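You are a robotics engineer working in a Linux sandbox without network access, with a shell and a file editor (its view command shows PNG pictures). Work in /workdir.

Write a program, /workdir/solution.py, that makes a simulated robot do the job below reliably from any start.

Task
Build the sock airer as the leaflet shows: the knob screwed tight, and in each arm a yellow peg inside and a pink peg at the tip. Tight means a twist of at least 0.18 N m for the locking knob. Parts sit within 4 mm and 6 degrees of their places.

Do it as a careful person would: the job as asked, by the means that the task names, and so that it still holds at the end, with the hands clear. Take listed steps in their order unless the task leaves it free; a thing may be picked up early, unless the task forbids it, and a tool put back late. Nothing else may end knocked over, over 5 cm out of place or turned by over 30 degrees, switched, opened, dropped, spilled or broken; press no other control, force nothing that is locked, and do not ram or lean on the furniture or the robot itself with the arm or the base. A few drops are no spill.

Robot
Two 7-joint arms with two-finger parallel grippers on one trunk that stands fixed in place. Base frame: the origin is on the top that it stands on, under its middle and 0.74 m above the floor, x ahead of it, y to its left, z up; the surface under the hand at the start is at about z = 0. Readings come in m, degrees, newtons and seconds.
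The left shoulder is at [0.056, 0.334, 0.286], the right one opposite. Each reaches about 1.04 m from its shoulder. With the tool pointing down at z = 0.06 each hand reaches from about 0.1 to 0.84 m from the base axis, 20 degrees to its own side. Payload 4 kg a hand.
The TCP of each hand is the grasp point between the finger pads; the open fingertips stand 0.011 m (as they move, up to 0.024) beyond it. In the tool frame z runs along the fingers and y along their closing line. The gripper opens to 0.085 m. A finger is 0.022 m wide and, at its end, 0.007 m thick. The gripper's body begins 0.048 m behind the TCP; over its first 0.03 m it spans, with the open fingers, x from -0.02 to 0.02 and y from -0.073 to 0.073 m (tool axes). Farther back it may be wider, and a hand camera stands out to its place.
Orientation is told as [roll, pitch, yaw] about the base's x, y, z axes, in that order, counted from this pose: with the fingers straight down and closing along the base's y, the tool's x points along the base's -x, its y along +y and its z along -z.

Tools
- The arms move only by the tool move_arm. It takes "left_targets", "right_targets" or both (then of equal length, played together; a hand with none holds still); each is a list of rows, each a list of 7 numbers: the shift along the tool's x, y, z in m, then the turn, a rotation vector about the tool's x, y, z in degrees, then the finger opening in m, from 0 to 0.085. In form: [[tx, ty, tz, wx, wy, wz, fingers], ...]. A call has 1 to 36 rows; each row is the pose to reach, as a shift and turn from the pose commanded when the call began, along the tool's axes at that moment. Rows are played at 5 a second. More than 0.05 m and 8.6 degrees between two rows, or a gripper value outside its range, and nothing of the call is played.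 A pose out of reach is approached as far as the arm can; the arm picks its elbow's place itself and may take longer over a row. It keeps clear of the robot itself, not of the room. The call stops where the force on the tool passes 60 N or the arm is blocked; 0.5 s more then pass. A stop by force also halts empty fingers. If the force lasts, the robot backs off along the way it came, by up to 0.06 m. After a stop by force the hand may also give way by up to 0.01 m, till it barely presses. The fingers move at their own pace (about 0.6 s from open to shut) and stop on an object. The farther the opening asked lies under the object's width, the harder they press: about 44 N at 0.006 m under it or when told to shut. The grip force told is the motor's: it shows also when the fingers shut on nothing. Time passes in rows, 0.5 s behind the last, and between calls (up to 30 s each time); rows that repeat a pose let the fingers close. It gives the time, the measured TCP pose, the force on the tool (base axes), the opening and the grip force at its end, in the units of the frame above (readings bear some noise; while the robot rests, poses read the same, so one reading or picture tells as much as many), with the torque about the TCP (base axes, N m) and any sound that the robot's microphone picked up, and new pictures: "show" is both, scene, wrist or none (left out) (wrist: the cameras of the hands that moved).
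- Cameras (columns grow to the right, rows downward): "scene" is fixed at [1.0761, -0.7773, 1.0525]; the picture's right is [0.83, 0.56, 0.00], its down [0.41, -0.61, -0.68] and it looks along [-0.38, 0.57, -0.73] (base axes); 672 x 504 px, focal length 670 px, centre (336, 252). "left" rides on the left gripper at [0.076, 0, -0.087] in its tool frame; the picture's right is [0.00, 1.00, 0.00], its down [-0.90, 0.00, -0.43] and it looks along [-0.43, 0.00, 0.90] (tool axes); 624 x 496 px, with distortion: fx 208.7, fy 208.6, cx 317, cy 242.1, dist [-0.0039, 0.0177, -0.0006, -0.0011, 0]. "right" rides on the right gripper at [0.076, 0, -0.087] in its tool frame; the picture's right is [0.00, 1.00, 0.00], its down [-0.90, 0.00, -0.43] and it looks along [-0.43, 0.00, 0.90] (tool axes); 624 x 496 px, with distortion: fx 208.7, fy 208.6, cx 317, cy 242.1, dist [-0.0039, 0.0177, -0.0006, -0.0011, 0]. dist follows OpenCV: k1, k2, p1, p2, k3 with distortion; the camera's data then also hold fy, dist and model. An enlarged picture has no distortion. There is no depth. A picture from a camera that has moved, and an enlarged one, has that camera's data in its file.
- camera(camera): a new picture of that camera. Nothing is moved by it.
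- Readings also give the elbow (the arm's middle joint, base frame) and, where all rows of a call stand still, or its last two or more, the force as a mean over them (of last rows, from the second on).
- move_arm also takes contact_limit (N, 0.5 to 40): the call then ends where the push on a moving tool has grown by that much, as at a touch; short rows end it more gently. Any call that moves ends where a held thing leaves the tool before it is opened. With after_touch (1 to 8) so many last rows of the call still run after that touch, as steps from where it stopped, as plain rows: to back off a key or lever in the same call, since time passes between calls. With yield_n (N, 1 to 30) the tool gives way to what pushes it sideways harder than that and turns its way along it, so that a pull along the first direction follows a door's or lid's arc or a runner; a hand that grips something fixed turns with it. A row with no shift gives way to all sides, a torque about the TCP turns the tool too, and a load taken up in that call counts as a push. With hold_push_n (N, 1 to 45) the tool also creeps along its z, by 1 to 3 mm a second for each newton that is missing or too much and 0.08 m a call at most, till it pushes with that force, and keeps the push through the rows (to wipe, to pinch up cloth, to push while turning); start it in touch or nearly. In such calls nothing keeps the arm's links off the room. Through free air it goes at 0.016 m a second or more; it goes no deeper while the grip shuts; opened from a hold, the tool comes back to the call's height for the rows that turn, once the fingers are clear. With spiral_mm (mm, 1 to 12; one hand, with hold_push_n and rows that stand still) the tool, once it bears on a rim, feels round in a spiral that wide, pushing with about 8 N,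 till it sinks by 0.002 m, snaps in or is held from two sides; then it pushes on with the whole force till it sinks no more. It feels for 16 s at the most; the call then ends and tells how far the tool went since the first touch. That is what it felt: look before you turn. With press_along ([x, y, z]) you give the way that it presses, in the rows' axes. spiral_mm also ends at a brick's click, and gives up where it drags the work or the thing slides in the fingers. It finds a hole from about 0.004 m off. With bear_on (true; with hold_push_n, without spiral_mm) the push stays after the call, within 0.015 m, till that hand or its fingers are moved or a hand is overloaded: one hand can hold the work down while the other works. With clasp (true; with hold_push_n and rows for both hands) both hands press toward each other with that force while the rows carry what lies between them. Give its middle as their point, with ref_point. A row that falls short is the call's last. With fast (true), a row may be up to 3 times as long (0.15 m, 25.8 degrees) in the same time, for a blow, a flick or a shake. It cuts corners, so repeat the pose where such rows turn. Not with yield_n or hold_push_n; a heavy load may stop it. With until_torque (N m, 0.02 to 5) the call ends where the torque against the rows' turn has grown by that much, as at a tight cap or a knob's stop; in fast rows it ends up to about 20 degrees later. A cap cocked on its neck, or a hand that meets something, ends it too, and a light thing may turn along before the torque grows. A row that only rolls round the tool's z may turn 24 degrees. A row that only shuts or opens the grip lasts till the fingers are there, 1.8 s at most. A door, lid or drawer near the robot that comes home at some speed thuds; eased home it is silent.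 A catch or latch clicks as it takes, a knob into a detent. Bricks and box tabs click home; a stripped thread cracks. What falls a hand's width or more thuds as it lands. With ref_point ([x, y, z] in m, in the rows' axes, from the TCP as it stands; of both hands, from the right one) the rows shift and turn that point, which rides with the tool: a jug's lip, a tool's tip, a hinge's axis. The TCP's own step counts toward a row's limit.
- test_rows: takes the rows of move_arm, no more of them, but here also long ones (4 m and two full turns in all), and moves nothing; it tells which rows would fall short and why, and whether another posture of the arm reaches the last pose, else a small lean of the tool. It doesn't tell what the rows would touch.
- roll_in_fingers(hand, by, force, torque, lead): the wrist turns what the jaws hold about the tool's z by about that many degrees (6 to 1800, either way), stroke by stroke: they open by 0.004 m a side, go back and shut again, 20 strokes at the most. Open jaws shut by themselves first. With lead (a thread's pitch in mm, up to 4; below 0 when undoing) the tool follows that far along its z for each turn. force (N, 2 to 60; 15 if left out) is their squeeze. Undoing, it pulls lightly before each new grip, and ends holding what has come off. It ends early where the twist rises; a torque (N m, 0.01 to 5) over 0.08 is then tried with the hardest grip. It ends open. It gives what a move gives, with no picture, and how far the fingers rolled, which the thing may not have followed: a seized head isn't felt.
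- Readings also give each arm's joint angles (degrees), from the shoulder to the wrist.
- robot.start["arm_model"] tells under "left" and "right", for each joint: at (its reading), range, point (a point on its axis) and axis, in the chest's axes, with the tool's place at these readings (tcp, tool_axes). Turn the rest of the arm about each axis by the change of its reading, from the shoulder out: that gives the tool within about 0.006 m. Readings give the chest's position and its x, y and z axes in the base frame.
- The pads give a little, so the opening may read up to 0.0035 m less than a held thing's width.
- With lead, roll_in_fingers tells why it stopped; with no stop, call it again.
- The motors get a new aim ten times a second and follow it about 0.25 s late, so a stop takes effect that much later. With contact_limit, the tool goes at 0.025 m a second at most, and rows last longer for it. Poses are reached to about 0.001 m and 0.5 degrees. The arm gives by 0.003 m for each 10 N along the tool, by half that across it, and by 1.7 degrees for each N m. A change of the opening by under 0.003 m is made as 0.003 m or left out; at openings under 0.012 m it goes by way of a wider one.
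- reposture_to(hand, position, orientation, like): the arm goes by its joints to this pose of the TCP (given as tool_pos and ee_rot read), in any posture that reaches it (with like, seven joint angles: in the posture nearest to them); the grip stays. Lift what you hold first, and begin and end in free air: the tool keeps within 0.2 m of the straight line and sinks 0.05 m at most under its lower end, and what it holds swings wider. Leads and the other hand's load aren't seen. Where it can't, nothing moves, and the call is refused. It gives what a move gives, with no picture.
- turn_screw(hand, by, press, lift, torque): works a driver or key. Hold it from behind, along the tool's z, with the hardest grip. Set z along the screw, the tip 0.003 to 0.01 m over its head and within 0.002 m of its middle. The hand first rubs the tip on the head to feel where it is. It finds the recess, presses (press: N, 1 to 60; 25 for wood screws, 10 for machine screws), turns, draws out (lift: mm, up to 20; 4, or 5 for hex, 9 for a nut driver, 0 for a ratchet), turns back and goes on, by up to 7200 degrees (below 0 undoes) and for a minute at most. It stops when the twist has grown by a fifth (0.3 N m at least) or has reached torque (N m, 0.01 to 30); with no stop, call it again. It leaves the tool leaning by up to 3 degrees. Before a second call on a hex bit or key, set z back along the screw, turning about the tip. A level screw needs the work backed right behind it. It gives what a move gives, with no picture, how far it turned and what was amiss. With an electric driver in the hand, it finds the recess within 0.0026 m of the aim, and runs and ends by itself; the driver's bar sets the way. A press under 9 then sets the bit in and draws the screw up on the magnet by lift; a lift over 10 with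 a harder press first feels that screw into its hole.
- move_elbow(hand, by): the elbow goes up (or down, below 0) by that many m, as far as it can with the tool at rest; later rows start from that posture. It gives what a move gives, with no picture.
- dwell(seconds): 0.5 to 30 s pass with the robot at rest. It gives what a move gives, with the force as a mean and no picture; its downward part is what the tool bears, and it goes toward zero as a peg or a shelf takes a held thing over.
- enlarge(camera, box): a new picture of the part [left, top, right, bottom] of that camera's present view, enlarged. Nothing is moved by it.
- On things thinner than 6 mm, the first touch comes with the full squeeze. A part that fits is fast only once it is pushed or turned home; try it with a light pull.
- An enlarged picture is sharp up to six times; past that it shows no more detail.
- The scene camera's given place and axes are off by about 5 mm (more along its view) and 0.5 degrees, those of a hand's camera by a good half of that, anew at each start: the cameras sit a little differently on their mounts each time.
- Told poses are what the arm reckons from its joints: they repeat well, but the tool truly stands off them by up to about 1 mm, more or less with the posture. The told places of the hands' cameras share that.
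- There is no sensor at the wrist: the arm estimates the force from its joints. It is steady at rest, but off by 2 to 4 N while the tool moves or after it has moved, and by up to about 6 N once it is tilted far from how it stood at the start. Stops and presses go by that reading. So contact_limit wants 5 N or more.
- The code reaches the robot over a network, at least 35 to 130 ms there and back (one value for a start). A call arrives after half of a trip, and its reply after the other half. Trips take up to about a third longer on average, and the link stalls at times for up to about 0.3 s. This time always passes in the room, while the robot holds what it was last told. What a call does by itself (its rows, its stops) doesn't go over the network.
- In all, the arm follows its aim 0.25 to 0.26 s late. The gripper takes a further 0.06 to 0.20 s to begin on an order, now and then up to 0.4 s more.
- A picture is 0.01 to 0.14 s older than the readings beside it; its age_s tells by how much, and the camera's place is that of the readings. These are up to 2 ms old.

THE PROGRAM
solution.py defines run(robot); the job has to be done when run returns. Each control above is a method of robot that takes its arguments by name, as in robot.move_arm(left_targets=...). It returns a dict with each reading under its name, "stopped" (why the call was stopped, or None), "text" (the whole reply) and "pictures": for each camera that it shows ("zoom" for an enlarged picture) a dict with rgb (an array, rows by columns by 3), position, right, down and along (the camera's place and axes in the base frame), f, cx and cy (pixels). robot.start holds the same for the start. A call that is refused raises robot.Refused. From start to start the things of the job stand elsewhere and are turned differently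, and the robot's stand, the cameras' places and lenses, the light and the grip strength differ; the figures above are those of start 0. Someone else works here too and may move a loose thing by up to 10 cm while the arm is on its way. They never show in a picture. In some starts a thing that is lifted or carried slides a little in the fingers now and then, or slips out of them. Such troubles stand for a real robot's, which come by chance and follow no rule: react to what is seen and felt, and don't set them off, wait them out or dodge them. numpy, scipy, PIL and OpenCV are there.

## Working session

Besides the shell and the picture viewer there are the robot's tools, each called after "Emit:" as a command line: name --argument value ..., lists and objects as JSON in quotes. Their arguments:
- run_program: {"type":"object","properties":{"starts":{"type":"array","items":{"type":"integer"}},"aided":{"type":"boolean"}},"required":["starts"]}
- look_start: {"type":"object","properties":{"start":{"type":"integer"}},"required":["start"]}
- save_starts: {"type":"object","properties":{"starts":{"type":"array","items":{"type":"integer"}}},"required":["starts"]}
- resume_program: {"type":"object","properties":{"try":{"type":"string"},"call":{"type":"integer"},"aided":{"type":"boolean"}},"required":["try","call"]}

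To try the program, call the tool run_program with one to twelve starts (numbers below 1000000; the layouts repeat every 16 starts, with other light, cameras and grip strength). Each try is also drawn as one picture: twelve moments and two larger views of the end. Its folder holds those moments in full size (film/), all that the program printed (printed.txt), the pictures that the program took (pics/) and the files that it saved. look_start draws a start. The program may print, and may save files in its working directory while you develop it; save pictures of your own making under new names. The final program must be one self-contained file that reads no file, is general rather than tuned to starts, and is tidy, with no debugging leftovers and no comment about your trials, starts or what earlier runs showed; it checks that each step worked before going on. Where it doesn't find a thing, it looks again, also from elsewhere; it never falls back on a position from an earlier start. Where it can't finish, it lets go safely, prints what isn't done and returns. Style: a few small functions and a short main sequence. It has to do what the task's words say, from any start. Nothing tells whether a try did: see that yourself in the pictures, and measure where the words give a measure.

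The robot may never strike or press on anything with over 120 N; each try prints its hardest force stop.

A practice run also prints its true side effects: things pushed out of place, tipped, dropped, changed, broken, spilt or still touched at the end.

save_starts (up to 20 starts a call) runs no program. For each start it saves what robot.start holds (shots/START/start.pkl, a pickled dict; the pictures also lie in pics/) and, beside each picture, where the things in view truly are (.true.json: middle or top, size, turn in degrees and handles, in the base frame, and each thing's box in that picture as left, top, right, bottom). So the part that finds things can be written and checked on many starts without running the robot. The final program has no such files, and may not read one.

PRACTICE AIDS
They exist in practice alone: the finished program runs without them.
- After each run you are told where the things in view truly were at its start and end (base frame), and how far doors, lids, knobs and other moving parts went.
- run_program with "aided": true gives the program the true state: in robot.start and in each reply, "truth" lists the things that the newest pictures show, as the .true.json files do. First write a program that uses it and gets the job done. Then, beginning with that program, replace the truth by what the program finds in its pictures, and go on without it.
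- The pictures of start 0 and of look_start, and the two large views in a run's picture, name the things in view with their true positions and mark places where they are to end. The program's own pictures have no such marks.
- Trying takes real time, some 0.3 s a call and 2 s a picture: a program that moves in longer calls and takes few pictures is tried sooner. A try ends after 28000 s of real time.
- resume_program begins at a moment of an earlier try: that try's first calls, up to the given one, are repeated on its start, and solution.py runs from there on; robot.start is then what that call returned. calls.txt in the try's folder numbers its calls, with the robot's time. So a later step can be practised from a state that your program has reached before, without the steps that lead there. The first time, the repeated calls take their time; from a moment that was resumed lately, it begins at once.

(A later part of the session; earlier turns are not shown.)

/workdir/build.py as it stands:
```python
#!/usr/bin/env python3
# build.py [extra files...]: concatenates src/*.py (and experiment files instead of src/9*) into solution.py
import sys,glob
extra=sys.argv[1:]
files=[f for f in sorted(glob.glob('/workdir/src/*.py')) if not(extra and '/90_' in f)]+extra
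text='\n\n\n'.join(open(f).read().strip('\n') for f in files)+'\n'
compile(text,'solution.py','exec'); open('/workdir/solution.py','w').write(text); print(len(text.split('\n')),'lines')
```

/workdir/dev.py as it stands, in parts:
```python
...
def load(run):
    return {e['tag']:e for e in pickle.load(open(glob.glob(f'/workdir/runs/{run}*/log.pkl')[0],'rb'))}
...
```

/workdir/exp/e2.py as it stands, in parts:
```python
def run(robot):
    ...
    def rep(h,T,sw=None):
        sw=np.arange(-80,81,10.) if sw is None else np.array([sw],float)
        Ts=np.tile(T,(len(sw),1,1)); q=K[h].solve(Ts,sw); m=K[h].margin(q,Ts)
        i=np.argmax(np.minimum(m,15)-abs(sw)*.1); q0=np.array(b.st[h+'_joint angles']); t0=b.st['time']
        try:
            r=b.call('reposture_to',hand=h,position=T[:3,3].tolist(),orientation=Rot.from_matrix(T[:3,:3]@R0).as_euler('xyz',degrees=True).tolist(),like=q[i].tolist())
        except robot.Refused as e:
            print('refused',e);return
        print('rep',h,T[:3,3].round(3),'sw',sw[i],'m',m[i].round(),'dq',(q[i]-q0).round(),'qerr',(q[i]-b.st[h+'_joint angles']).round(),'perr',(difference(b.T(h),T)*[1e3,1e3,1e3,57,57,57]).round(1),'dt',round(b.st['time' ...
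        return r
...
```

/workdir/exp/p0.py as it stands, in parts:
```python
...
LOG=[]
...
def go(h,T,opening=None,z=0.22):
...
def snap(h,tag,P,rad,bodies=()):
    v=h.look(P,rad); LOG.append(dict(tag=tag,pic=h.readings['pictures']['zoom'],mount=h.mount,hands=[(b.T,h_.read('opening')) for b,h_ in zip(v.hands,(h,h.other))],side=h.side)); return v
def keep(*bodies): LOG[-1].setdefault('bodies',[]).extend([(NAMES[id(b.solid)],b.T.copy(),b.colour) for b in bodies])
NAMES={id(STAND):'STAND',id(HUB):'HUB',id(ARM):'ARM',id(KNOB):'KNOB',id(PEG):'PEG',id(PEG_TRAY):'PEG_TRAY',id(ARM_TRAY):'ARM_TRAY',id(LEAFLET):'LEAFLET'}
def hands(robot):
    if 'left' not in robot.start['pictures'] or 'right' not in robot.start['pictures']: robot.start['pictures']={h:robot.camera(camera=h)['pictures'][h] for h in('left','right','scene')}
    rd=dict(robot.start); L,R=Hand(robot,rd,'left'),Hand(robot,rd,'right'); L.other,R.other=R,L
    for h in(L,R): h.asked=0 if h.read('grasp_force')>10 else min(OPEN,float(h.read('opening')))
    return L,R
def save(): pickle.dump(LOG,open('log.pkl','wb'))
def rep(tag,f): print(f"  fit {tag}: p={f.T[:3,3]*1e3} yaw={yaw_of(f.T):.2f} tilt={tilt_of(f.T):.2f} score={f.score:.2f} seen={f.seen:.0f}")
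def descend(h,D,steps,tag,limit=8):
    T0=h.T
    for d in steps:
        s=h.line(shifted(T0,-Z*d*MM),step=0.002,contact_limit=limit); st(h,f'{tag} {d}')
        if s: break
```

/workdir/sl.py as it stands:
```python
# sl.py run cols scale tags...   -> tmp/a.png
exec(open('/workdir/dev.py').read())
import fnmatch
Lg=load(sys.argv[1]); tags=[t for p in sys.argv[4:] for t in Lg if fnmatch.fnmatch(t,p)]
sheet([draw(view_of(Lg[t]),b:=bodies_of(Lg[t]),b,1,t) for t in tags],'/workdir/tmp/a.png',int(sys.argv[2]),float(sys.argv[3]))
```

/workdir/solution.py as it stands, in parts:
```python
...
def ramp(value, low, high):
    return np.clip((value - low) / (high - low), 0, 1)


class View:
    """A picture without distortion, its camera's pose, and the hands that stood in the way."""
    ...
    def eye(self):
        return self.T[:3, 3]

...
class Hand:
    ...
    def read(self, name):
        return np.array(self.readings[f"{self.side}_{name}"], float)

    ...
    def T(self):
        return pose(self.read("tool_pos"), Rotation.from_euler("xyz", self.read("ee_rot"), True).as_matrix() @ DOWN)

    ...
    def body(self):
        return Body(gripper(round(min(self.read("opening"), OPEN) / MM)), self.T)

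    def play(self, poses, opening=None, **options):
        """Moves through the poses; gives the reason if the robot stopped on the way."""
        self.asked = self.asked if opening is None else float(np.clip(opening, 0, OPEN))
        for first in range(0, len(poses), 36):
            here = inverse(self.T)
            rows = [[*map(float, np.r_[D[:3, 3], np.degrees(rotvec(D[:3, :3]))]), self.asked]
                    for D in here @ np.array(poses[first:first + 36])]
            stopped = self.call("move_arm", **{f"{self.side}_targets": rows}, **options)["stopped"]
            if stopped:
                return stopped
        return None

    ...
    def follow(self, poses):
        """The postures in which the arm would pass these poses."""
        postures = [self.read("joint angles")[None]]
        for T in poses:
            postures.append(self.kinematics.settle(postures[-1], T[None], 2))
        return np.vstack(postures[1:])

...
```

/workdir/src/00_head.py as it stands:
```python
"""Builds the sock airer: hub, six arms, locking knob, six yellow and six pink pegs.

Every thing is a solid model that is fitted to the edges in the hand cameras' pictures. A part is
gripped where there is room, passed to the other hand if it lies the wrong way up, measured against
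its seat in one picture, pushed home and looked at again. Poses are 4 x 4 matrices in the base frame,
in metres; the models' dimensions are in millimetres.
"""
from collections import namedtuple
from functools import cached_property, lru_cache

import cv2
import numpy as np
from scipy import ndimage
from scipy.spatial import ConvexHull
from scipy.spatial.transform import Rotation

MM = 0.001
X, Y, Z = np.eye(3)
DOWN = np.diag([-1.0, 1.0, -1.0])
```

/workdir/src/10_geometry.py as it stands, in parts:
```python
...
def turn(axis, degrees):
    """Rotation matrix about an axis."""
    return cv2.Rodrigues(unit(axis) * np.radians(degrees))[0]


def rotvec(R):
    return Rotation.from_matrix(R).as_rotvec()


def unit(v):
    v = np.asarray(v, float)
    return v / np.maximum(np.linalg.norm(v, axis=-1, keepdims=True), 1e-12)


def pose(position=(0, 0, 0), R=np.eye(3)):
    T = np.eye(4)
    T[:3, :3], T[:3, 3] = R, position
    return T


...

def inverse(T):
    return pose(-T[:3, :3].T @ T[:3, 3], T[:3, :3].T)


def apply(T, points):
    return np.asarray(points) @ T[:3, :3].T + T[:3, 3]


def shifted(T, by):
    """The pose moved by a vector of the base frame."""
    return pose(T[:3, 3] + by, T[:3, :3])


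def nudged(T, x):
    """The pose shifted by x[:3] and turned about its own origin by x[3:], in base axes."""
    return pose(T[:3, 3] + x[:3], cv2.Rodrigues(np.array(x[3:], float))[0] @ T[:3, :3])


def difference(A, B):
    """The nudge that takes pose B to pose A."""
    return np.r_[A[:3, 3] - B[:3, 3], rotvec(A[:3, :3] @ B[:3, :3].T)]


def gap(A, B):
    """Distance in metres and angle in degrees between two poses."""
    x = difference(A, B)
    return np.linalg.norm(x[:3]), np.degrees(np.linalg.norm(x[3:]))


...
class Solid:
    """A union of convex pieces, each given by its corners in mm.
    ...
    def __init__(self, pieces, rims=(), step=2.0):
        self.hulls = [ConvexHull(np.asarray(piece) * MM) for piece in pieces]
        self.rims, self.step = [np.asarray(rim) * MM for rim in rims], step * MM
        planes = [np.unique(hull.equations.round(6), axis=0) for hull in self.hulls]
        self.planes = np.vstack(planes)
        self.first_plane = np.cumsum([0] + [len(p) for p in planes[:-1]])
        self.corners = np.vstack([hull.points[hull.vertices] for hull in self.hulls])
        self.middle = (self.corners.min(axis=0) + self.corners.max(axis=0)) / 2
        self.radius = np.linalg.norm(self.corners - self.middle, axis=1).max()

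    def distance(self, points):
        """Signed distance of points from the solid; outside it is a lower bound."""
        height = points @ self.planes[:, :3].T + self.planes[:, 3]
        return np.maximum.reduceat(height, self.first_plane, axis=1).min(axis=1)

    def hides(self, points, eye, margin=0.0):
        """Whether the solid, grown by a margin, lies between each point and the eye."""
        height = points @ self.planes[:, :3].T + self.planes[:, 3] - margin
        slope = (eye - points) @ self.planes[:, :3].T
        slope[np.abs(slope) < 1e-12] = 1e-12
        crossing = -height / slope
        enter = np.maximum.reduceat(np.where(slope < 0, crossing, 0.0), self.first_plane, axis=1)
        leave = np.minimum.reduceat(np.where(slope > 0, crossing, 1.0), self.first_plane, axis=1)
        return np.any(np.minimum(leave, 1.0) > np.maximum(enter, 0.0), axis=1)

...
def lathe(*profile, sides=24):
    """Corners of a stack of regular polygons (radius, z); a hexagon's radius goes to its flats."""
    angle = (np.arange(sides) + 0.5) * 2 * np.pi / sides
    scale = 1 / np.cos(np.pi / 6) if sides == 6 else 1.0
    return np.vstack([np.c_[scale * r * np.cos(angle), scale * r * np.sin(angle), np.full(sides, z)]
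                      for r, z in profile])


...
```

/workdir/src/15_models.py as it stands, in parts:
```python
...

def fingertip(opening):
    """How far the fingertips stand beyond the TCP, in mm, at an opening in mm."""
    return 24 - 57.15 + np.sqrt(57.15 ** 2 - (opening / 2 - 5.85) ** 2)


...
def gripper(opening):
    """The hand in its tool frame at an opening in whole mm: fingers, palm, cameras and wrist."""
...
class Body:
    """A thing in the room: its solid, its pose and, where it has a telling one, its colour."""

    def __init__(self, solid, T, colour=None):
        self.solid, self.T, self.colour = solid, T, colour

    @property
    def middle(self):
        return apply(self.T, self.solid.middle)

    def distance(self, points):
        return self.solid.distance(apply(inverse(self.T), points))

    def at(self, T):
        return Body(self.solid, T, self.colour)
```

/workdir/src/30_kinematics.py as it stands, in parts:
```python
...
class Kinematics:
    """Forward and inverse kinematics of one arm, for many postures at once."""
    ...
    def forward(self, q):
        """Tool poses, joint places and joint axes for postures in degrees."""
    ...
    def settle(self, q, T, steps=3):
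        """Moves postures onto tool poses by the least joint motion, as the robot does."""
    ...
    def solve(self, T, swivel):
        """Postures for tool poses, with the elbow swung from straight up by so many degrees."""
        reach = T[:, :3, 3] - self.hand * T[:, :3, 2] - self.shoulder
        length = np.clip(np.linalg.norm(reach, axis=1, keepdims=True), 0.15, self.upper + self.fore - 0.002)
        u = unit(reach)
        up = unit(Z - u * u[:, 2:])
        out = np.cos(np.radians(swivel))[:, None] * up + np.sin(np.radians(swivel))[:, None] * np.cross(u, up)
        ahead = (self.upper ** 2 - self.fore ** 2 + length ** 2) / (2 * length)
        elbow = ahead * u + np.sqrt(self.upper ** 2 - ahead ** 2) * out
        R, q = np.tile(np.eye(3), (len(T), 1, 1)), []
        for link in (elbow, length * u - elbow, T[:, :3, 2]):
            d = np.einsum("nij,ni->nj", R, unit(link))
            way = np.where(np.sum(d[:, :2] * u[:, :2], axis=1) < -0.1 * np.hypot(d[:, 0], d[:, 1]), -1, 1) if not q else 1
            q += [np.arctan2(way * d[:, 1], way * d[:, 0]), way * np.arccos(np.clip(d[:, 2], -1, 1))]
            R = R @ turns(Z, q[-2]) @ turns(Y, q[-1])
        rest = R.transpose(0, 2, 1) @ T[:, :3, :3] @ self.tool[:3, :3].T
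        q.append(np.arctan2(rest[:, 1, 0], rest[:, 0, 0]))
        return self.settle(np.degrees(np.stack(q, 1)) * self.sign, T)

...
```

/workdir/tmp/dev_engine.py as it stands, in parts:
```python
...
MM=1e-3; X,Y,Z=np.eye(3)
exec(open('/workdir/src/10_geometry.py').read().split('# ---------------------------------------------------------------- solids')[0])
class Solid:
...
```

View /workdir/tmp/a.png

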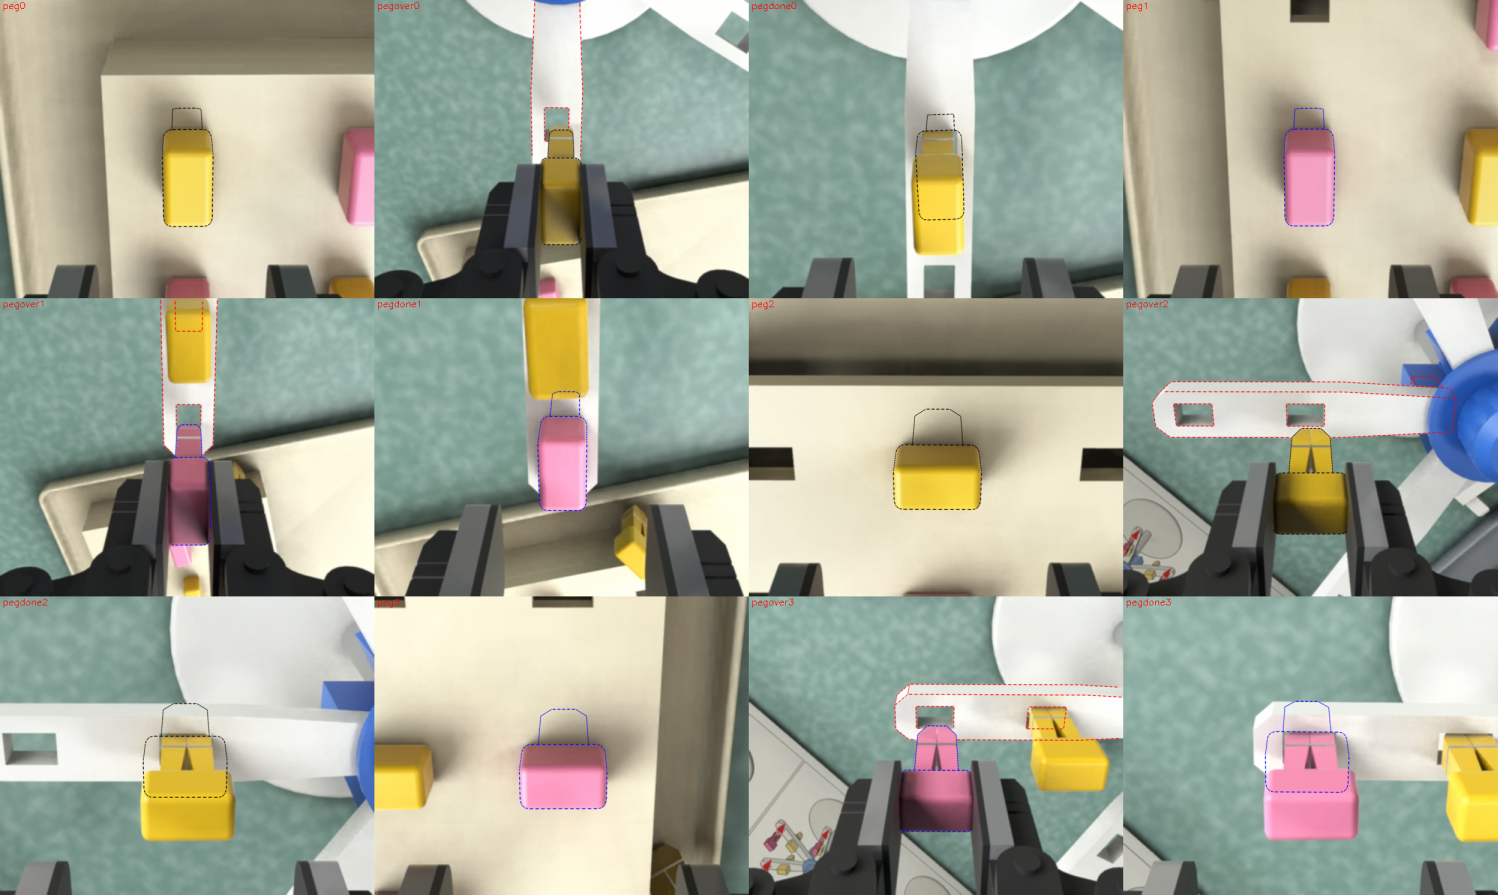

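```bash
cd /workdir
python3 - <<'E'
s=open('/workdir/src/10_geometry.py').read()
s=s.replace("""        self.middle = (self.corners.min(axis=0) + self.corners.max(axis=0)) / 2
""","""        self.middle, self.half = (self.corners.min(axis=0) + self.corners.max(axis=0)) / 2, np.ptp(self.corners, axis=0) / 2
""")
s=s.replace('''    def hides(self''','''    def nearest(self, points, limit):
        """The least distance of the points from the solid, up to a limit."""
        points = points[np.all(np.abs(points - self.middle) < self.half + max(limit, 0), axis=1)]
        return min(limit, self.distance(points).min()) if len(points) else limit

    def hides(self''')
open('/workdir/src/10_geometry.py','w').write(s)
s=open('/workdir/src/15_models.py').read()
s=s.replace('''

def fingertip(''','''COLUMN, UPPER_ARM, FOREARM = (Solid([lathe((radius, -40), (radius, length + 40), sides=10)], step=20)
                              for radius, length in ((52, 286), (58, 421), (55, 314)))


def fingertip(''',1)
s=s.replace('''    def distance(self, points):
        return self.solid.distance(apply(inverse(self.T), points))

''','''    @property
    def bottom(self):
        return apply(self.T, self.solid.corners)[:, 2].min()

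''')
s+='''

def clearance(body, others, limit):
    """The least distance from a body to the others and to the table, up to a limit."""
    least, local = min(limit, body.bottom), inverse(body.T)
    for other in others:
        D = local @ other.T
        outside = np.maximum(np.abs(apply(D, other.solid.middle) - body.solid.middle) - body.solid.half, 0)
        if np.linalg.norm(outside) < other.solid.radius + limit:
            least = body.solid.nearest(apply(D, other.solid.skin), least)
            least = other.solid.nearest(apply(inverse(D), body.solid.skin), least)
    return least
'''
open('/workdir/src/15_models.py','w').write(s)
s=open('/workdir/src/10_geometry.py').read()
s=s.replace('''def inverse(T):''','''def pointing(position, z):
    """Some pose whose z axis has the given direction."""
    z = unit(z)
    y = unit(np.cross(z, X if abs(z[0]) < 0.9 else Y))
    return pose(position, np.c_[np.cross(y, z), y, z])


def inverse(T):''')
open('/workdir/src/10_geometry.py','w').write(s)
E
cat > src/40_hand.py <<'E'
# ---------------------------------------------------------------- hands

OPEN = 85
CAMERA = pose((0.076, 0, -0.087), np.c_[Y, unit([-0.903, 0, -0.43]), unit([-0.43, 0, 0.903])])


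class Trouble(Exception):
    """A step did not go as planned."""


def back(T, distance):
    """The tool pose drawn back along the fingers."""
    return shifted(T, -distance * T[:3, 2])


def straight(A, B, step=0.045):
    """Rows on the straight way from pose A to pose B, without A."""
    length, angle = gap(A, B)
    count = max(1, int(np.ceil(max(length / step, angle / 8.2))))
    return [nudged(A, difference(B, A) * k / count) for k in range(1, count + 1)]


def swings(A, B):
    """Two ways from pose A to pose B that turn about the vertical, one each way round."""
    D = B[:3, :3] @ A[:3, :3].T
    yaw = np.degrees(np.arctan2(D[1, 0] - D[0, 1], D[0, 0] + D[1, 1]))
    rest = difference(pose(B[:3, 3], turn(Z, -yaw) @ B[:3, :3]), A)
    for angle in np.radians([yaw, yaw - np.copysign(360, yaw)]):
        count = 1 + int(max(np.linalg.norm(rest[:3]) / 0.04, np.hypot(angle, np.linalg.norm(rest[3:])) / 0.135))
        yield [nudged(nudged(A, rest * s), np.r_[0, 0, 0, 0, 0, angle * s]) for s in np.linspace(0, 1, count + 1)]


class Hand:
    """One arm with its gripper and its camera. Openings are in mm."""

    def __init__(self, robot, readings, side):
        self.robot, self.readings, self.side = robot, readings, side
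        self.kinematics, self.lens = Kinematics(robot.start, side), robot.start["pictures"][side]
        self.mount, self.asked, self.other = np.eye(4), OPEN, None
        self.held, self.hold = None, None

    def call(self, control, **arguments):
        reply = getattr(self.robot, control)(**arguments)
        self.readings.update(reply)
        if self.held:
            self.held.T = self.T @ self.hold
        return reply

    def read(self, name):
        return np.array(self.readings[f"{self.side}_{name}"], float)

    @property
    def T(self):
        return pose(self.read("tool_pos"), Rotation.from_euler("xyz", self.read("ee_rot"), True).as_matrix() @ DOWN)

    @property
    def opening(self):
        return int(np.clip(round(float(self.read("opening")) / MM), 0, OPEN))

    def limbs(self, q):
        """The forearm, the upper arm and the column under the shoulder in a posture."""
        joints = self.kinematics.forward(q[None])[1][0]
        shoulder, elbow, wrist = self.kinematics.shoulder, joints[3], joints[5]
        return [Body(FOREARM, pointing(elbow, wrist - elbow)), Body(UPPER_ARM, pointing(shoulder, elbow - shoulder)),
                Body(COLUMN, pose(shoulder * [1, 1, 0]))]

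    @property
    def bodies(self):
        return [Body(gripper(self.opening), self.T), *self.limbs(self.read("joint angles"))]

    def take(self, part):
        """From now on the part rides with the tool, where it is now."""
        self.held, self.hold = part, inverse(self.T) @ part.T

    def play(self, poses, opening=None, **options):
        """Moves through the poses; gives the reason if the robot stopped on the way."""
        self.asked = self.asked if opening is None else min(opening, OPEN)
        for first in range(0, len(poses), 36):
            rows = [[*map(float, np.r_[D[:3, 3], np.degrees(rotvec(D[:3, :3]))]), self.asked * MM]
                    for D in inverse(self.T) @ np.array(poses[first:first + 36])]
            stopped = self.call("move_arm", **{f"{self.side}_targets": rows}, **options)["stopped"]
            if self.held and self.opening < 4:
                raise Trouble("the part slipped out of the fingers")
            if stopped:
                return stopped
        return None

    def line(self, T, step=0.045, **options):
        return self.play(straight(self.T, T, step), **options)

    def trim(self, T):
        """Goes to a pose nearby and takes out the small error that a move leaves."""
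        for _ in range(3):
            length, angle = gap(T, self.T)
            if length < 0.35 * MM and angle < 0.3:
                break
            self.line(T)

    def fingers(self, opening):
        self.play([self.T], opening)

    def postures(self, poses):
        """Postures that reach the first pose and go on to the others, the easiest first."""
        swivels = np.array([0.0, -20, 20, -40, 40, -65, 65])
        T = np.repeat(poses[0][None], len(swivels), axis=0)
        first = q = self.kinematics.solve(T, swivels)
        margin = self.kinematics.margin(q, T)
        for following in poses[1:]:
            q = self.kinematics.settle(q, T := np.repeat(following[None], len(q), axis=0), 4)
            margin = np.minimum(margin, self.kinematics.margin(q, T))
        return [first[i] for i in np.argsort(np.abs(swivels) / 4 - np.minimum(margin, 20)) if margin[i] > 5]

    def room(self, T, q, obstacles, limit):
        """How far the arm and what it holds keep from the obstacles in a pose and posture."""
        forearm, upper_arm, column = self.limbs(q)
        moving = [Body(gripper(max(self.opening, self.asked)), T)] + ([self.held.at(T @ self.hold)] if self.held else [])
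        return min(*(clearance(body, [*obstacles, column], limit) for body in moving),
                   *(clearance(body, obstacles, limit) for body in (forearm, upper_arm)))

    def routes(self, goal):
        """Rows to the goal, over the things on the table or else direct, with the wrist kept in reach."""
        start, stretch = self.T, self.kinematics.stretch
        ends = stretch(np.array([start, goal]))
        for height in (0.23, 0.32, 0.42, 0.0):
            lifted = [shifted(T, Z * max(0, height - T[2, 3])) for T in (start, goal)]
            for swing in swings(*lifted):
                way = self.kinematics.within(np.array(swing), min(0.3, *ends), max(0.69, *ends))
                way = [start] + [T for T in way if min(gap(T, end)[0] + gap(T, end)[1] * MM for end in (start, goal)) > 0.002]
                yield [T for A, B in zip(way, [*way[1:], goal]) for T in straight(A, B)]

    def route(self, goal, obstacles, onward):
        """The first route on which the joints stay in range and nothing is touched, or None."""
        begin = self.read("joint angles")
        allowed = self.room(self.T, begin, obstacles, 0.012)
        for rows in self.routes(goal):
            poses = rows + [T for A, B in zip([goal, *onward], onward) for T in straight(A, B)]
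            postures = [begin]
            for T in poses:
                postures.append(self.kinematics.settle(postures[-1][None], T[None], 2)[0])
            margins = self.kinematics.margin(np.array(postures), np.array([self.T, *poses]))
            if margins[1:].min() < min(3, margins[0] - 1) or np.abs(np.diff(postures, axis=0)).max() > 30:
                continue
            least = min(allowed, self.room(goal, postures[len(rows)], obstacles, 0.012)) - 0.002
            if all(self.room(T, q, obstacles, 0.012) > max(least, min(0, allowed - 0.002)) for T, q in zip(rows, postures[1:])):
                return rows
        return None

    def travel(self, goal, things, opening=None, onward=()):
        """Goes to a pose in free air, in a posture from which the onward poses can be reached."""
        obstacles = [thing for thing in things if thing is not self.held] + self.other.bodies
        self.asked = self.asked if opening is None else min(opening, OPEN)
        rows = self.route(goal, obstacles, onward)
        if rows is None:
            self.change_posture(goal, obstacles, onward)
            rows = self.route(goal, obstacles, onward)
        if rows is None or self.play(rows) or gap(self.T, goal)[0] > 0.005:
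            raise Trouble(f"the {self.side} hand found no way to its goal")

    def change_posture(self, goal, obstacles, onward):
        """Goes by the joints, high over the table, to a posture that suits the goal."""
        def high(T):
            return self.kinematics.within(shifted(T, Z * max(0, 0.36 - T[2, 3]))[None], 0.33, 0.66)[0]

        self.play(self.route(high(self.T), obstacles, ()) or [])
        above = high(goal)
        for q in self.postures([above, goal, *onward]):
            if self.room(above, q, obstacles, 0.02) > 0.015:
                try:
                    self.call("reposture_to", hand=self.side, position=above[:3, 3].tolist(), like=q.tolist(),
                              orientation=Rotation.from_matrix(above[:3, :3] @ DOWN).as_euler("xyz", True).tolist())
                    return
                except self.robot.Refused:
                    continue

    def look(self, point=None, radius=1.0):
        """A picture of the surroundings of a point, or of all that the camera sees."""
        x, y, depth = Z if point is None else apply(inverse(self.T @ CAMERA @ self.mount), point)
        size, scale = np.array(self.lens["rgb"].shape[1::-1]), self.lens["f"] / max(depth, 0.02)
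        half = size / size[1] * np.clip(np.inf if point is None else radius * scale, size[1] / 12, size[1] / 2)
        centre = np.clip([x * scale + self.lens["cx"], y * scale + self.lens["cy"]], half, size - half)
        reply = self.call("enlarge", camera=self.side, box=[int(v) for v in np.r_[centre - half, centre + half]])
        return View(reply["pictures"]["zoom"], self.mount, self.bodies[:1] + self.other.bodies)

    def vantages(self, point, distance, things):
        """Tool poses from which the camera sees a point clear of the fingers, the handiest first."""
        poses = []
        for yaw, pitch in itertools.product(range(0, 360, 30), (0, -25, 20, -45)):
            R = turn(Z, yaw) @ DOWN @ turn(Y, pitch)
            poses.append(pose(point - R @ (distance * unit([-0.2, 0, 1]) + CAMERA[:3, 3]), R))
        poses = np.array(poses)
        cost = self.kinematics.strain(poses) + [gap(T, self.T)[1] / 60 for T in poses]
        obstacles = [thing for thing in things if thing is not self.held] + self.other.bodies
        for i in np.argsort(cost)[:np.isfinite(cost).sum()]:
            if any(self.room(poses[i], q, obstacles, 0.02) > 0.015 for q in self.postures([poses[i]])[:2]):
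                yield poses[i]
E
python3 - <<'E'
s=open('/workdir/src/30_kinematics.py').read()
s+='''
    def wrists(self, T):
        """Where the wrist stands from the shoulder for tool poses."""
        return T[:, :3, 3] - self.hand * T[:, :3, 2] - self.shoulder

    def stretch(self, T):
        return np.linalg.norm(self.wrists(T), axis=1)

    def within(self, T, near, far):
        """Tool poses moved level, as far as needed, so that the wrist keeps between two distances."""
        wrist, moved = self.wrists(T), T.copy()
        level = np.sqrt(np.maximum(np.clip(self.stretch(T), near, far) ** 2 - wrist[:, 2] ** 2, 0.01))
        moved[:, :2, 3] += unit(wrist[:, :2]) * level[:, None] - wrist[:, :2]
        return moved

    def strain(self, T):
        """A rough cost of tool poses near the table: leaning, stretching and rolling to the wrist's end."""
        stretch, lean = self.stretch(T), np.degrees(np.arccos(np.clip(-T[:, 2, 2], -1, 1)))
        rolled = -np.sum(unit(T[:, :2, 0]) * unit(self.wrists(T)[:, :2]), axis=1)
        cost = (lean / 25) ** 2 + 4 * (ramp(rolled, 0.7, 1) + ramp(stretch, 0.66, 0.72) + ramp(-stretch, -0.33, -0.27))
        return np.where((lean > 56) | (stretch > 0.72) | (stretch < 0.27), np.inf, cost)
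'''
s=s.replace("        reach = T[:, :3, 3] - self.hand * T[:, :3, 2] - self.shoulder\n","        reach = self.wrists(T)\n")
open('/workdir/src/30_kinematics.py','w').write(s)
s=open('/workdir/src/00_head.py').read()
s=s.replace("from collections import namedtuple","import itertools\nfrom collections import namedtuple")
open('/workdir/src/00_head.py','w').write(s)
E
cat > tmp/t2.py <<'E'
exec(open('/workdir/dev.py').read())
for i in [0,1,2,3,4,5,6,7,8,10,11,12,13,14,15]:
    s=pickle.load(open(f'shots/{i}/start.pkl','rb')); t=json.load(open(f'shots/{i}/pics/000_scene.true.json'))
    th=[v for v in t.values() if isinstance(v,list)][0]
    print(i,np.array(s['left_tool_pos']),np.array(s['left_ee_rot']),np.array(s['right_tool_pos']),np.array(s['right_ee_rot']),[e['centre'][:2] for e in th if e['name'] in('airer stand','airer hub')],Kinematics(s,'left').shoulder,Kinematics(s,'right').shoulder)
k=Kinematics(s,'left');print(k.upper,k.fore,k.hand,k.points,sep='\n')
E
python3 tmp/t2.py
```

```text
0 [0.45 0.3  0.33] [-0.1  0.   0. ] [ 0.46 -0.06  0.26] [0. 0. 0.] [[0.565, -0.019], [0.445, 0.195]] [0.06 0.33 0.29] [ 0.06 -0.33  0.29]
1 [0.39 0.25 0.33] [ 0.1  0.1 -0.1] [ 0.54 -0.09  0.27] [ 0.1 -0.1  0.1] [[0.499, -0.079], [0.404, 0.17]] [0.06 0.33 0.29] [ 0.06 -0.33  0.29]
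2 [0.41 0.21 0.28] [ 0.   0.  -0.1] [ 0.49 -0.23  0.27] [ 0.1 -0.1 -0.1] [[0.582, -0.104], [0.445, 0.145]] [0.06 0.33 0.29] [ 0.06 -0.33  0.29]
3 [0.38 0.26 0.36] [ 0.  -0.1  0. ] [ 0.45 -0.07  0.25] [ 0.  -0.1 -0.1] [[0.544, -0.061], [0.445, 0.195]] [0.06 0.33 0.29] [ 0.06 -0.33  0.29]
4 [0.4  0.22 0.3 ] [0. 0. 0.] [ 0.46 -0.06  0.27] [ 0.   0.  -0.1] [[0.5, -0.073], [0.395, 0.195]] [0.06 0.33 0.29] [ 0.06 -0.33  0.29]
5 [0.47 0.28 0.26] [-0.1 -0.1 -0.1] [ 0.44 -0.12  0.3 ] [0.  0.  0.1] [[0.473, -0.14], [0.445, 0.145]] [0.06 0.33 0.29] [ 0.06 -0.33  0.29]
6 [0.51 0.4  0.27] [0. 0. 0.] [ 0.44 -0.14  0.32] [-0.1  0.1 -0.1] [[0.488, -0.054], [0.445, 0.195]] [0.06 0.33 0.29] [ 0.06 -0.33  0.29]
7 [0.44 0.42 0.25] [0. 0. 0.] [ 0.38 -0.02  0.29] [0. 0. 0.] [[0.403, -0.011], [0.212, 0.134]] [0.06 0.33 0.29] [ 0.06 -0.33  0.29]
8 [0.46 0.43 0.27] [0. 0. 0.] [ 0.38 -0.02  0.29] [0. 0. 0.] [[0.441, -0.004], [0.212, 0.134]] [0.06 0.33 0.29] [ 0.06 -0.33  0.29]
10 [0.48 0.26 0.34] [ 0.  -0.1 -0.1] [ 0.45 -0.11  0.25] [0. 0. 0.] [[0.506, -0.084], [0.445, 0.195]] [0.06 0.33 0.29] [ 0.06 -0.33  0.29]
11 [0.42 0.19 0.35] [ 0.  -0.1 -0.2] [ 0.42 -0.19  0.34] [0. 0. 0.] [[0.52, -0.084], [0.445, 0.145]] [0.06 0.33 0.29] [ 0.06 -0.33  0.29]
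12 [0.46 0.29 0.29] [-0.1 -0.1  0. ] [ 0.44 -0.13  0.29] [-0.1  0.   0.2] [[0.505, -0.126], [0.452, 0.119]] [0.06 0.33 0.29] [ 0.06 -0.33  0.29]
13 [0.5  0.51 0.33] [0.1 0.1 0.1] [ 0.38 -0.01  0.25] [0.  0.  0.2] [[0.409, -0.019], [0.147, 0.392]] [0.06 0.33 0.29] [ 0.06 -0.33  0.29]
14 [0.51 0.54 0.26] [0. 0. 0.] [ 0.37 -0.05  0.32] [0.1 0.1 0. ] [[0.478, 0.037], [0.156, 0.4]] [0.06 0.33 0.29] [ 0.06 -0.33  0.29]
15 [0.46 0.3  0.31] [ 0.   0.  -0.1] [ 0.44 -0.15  0.35] [ 0.1 -0.2 -0.1] [[0.457, -0.045], [0.449, 0.121]] [0.06 0.33 0.29] [ 0.06 -0.33  0.29]
0.4207726042608207
0.3144214703307442
0.30950011855131865
[[0.06 0.33 0.16]
 [0.06 0.34 0.29]
 [0.06 0.34 0.5 ]
 [0.06 0.34 0.71]
 [0.06 0.33 0.91]
 [0.06 0.33 1.02]
 [0.06 0.33 1.19]]
```

```bash
cd /workdir && python3 - <<'E'
s=open('exp/p0.py').read()
s=s[:s.index('def go(')]+'''def snap(h,tag,P=None,rad=1):
    v=h.look(P,rad); LOG.append(dict(tag=tag,pic=h.readings['pictures']['zoom'],mount=h.mount,side=h.side,hands=[(x.T,x.opening*MM) for x in (h,h.other)],q=[x.read('joint angles') for x in (h,h.other)])); return v
'''+s[s.index('def keep('):s.index('def descend')]
s=s.replace("else min(OPEN,float(h.read('opening')))","else h.opening")
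open('exp/p0.py','w').write(s)
E
cat > exp/s1.py <<'E'
def run(robot):
    try: main(robot)
    finally: save()
def lookout(h,az,pitch,r=.4):
    az=az*(1 if h.side=='right' else -1)
    R=turn(Z,az+180)@DOWN@turn(Y,pitch)
    return pose(h.kinematics.shoulder*[1,1,0]+turn(Z,az)@[r,0,.36],R)
def main(robot):
    L,R=hands(robot); t=time.time()
    L.travel(lookout(L,-40,0),[])
    for h,azs in((R,(35,0,-40)),(L,(-40,0,35))):
        for az in azs:
            for pitch,r in((0,.42),(25,.47)):
                h.travel(lookout(h,az,pitch,r),[]); snap(h,f'{h.side}{az}_{pitch}'); print(h.read('joint angles'),h.readings['time']) if pitch==0 else 0
    L.travel(lookout(L,-40,0),[])
    LOG.append(dict(tag='scene',pic=robot.camera(camera='scene')['pictures']['scene'],mount=np.eye(4),hands=[],side='scene'))
    pickle.dump({k:v for k,v in robot.start.items()},open('start.pkl','wb')); print('real',time.time()-t)
E
python3 - <<'E'
exec(open('/workdir/dev.py').read())
R=turn(Z,180)@DOWN@turn(Y,25); print(R, R@CAMERA[:3,2])
E
python3 build.py exp/p0.py exp/s1.py
```

```text
[[ 0.91 -0.    0.42]
 [-0.   -1.   -0.  ]
 [ 0.42  0.   -0.91]] [-0.01  0.   -1.  ]
815 lines
```

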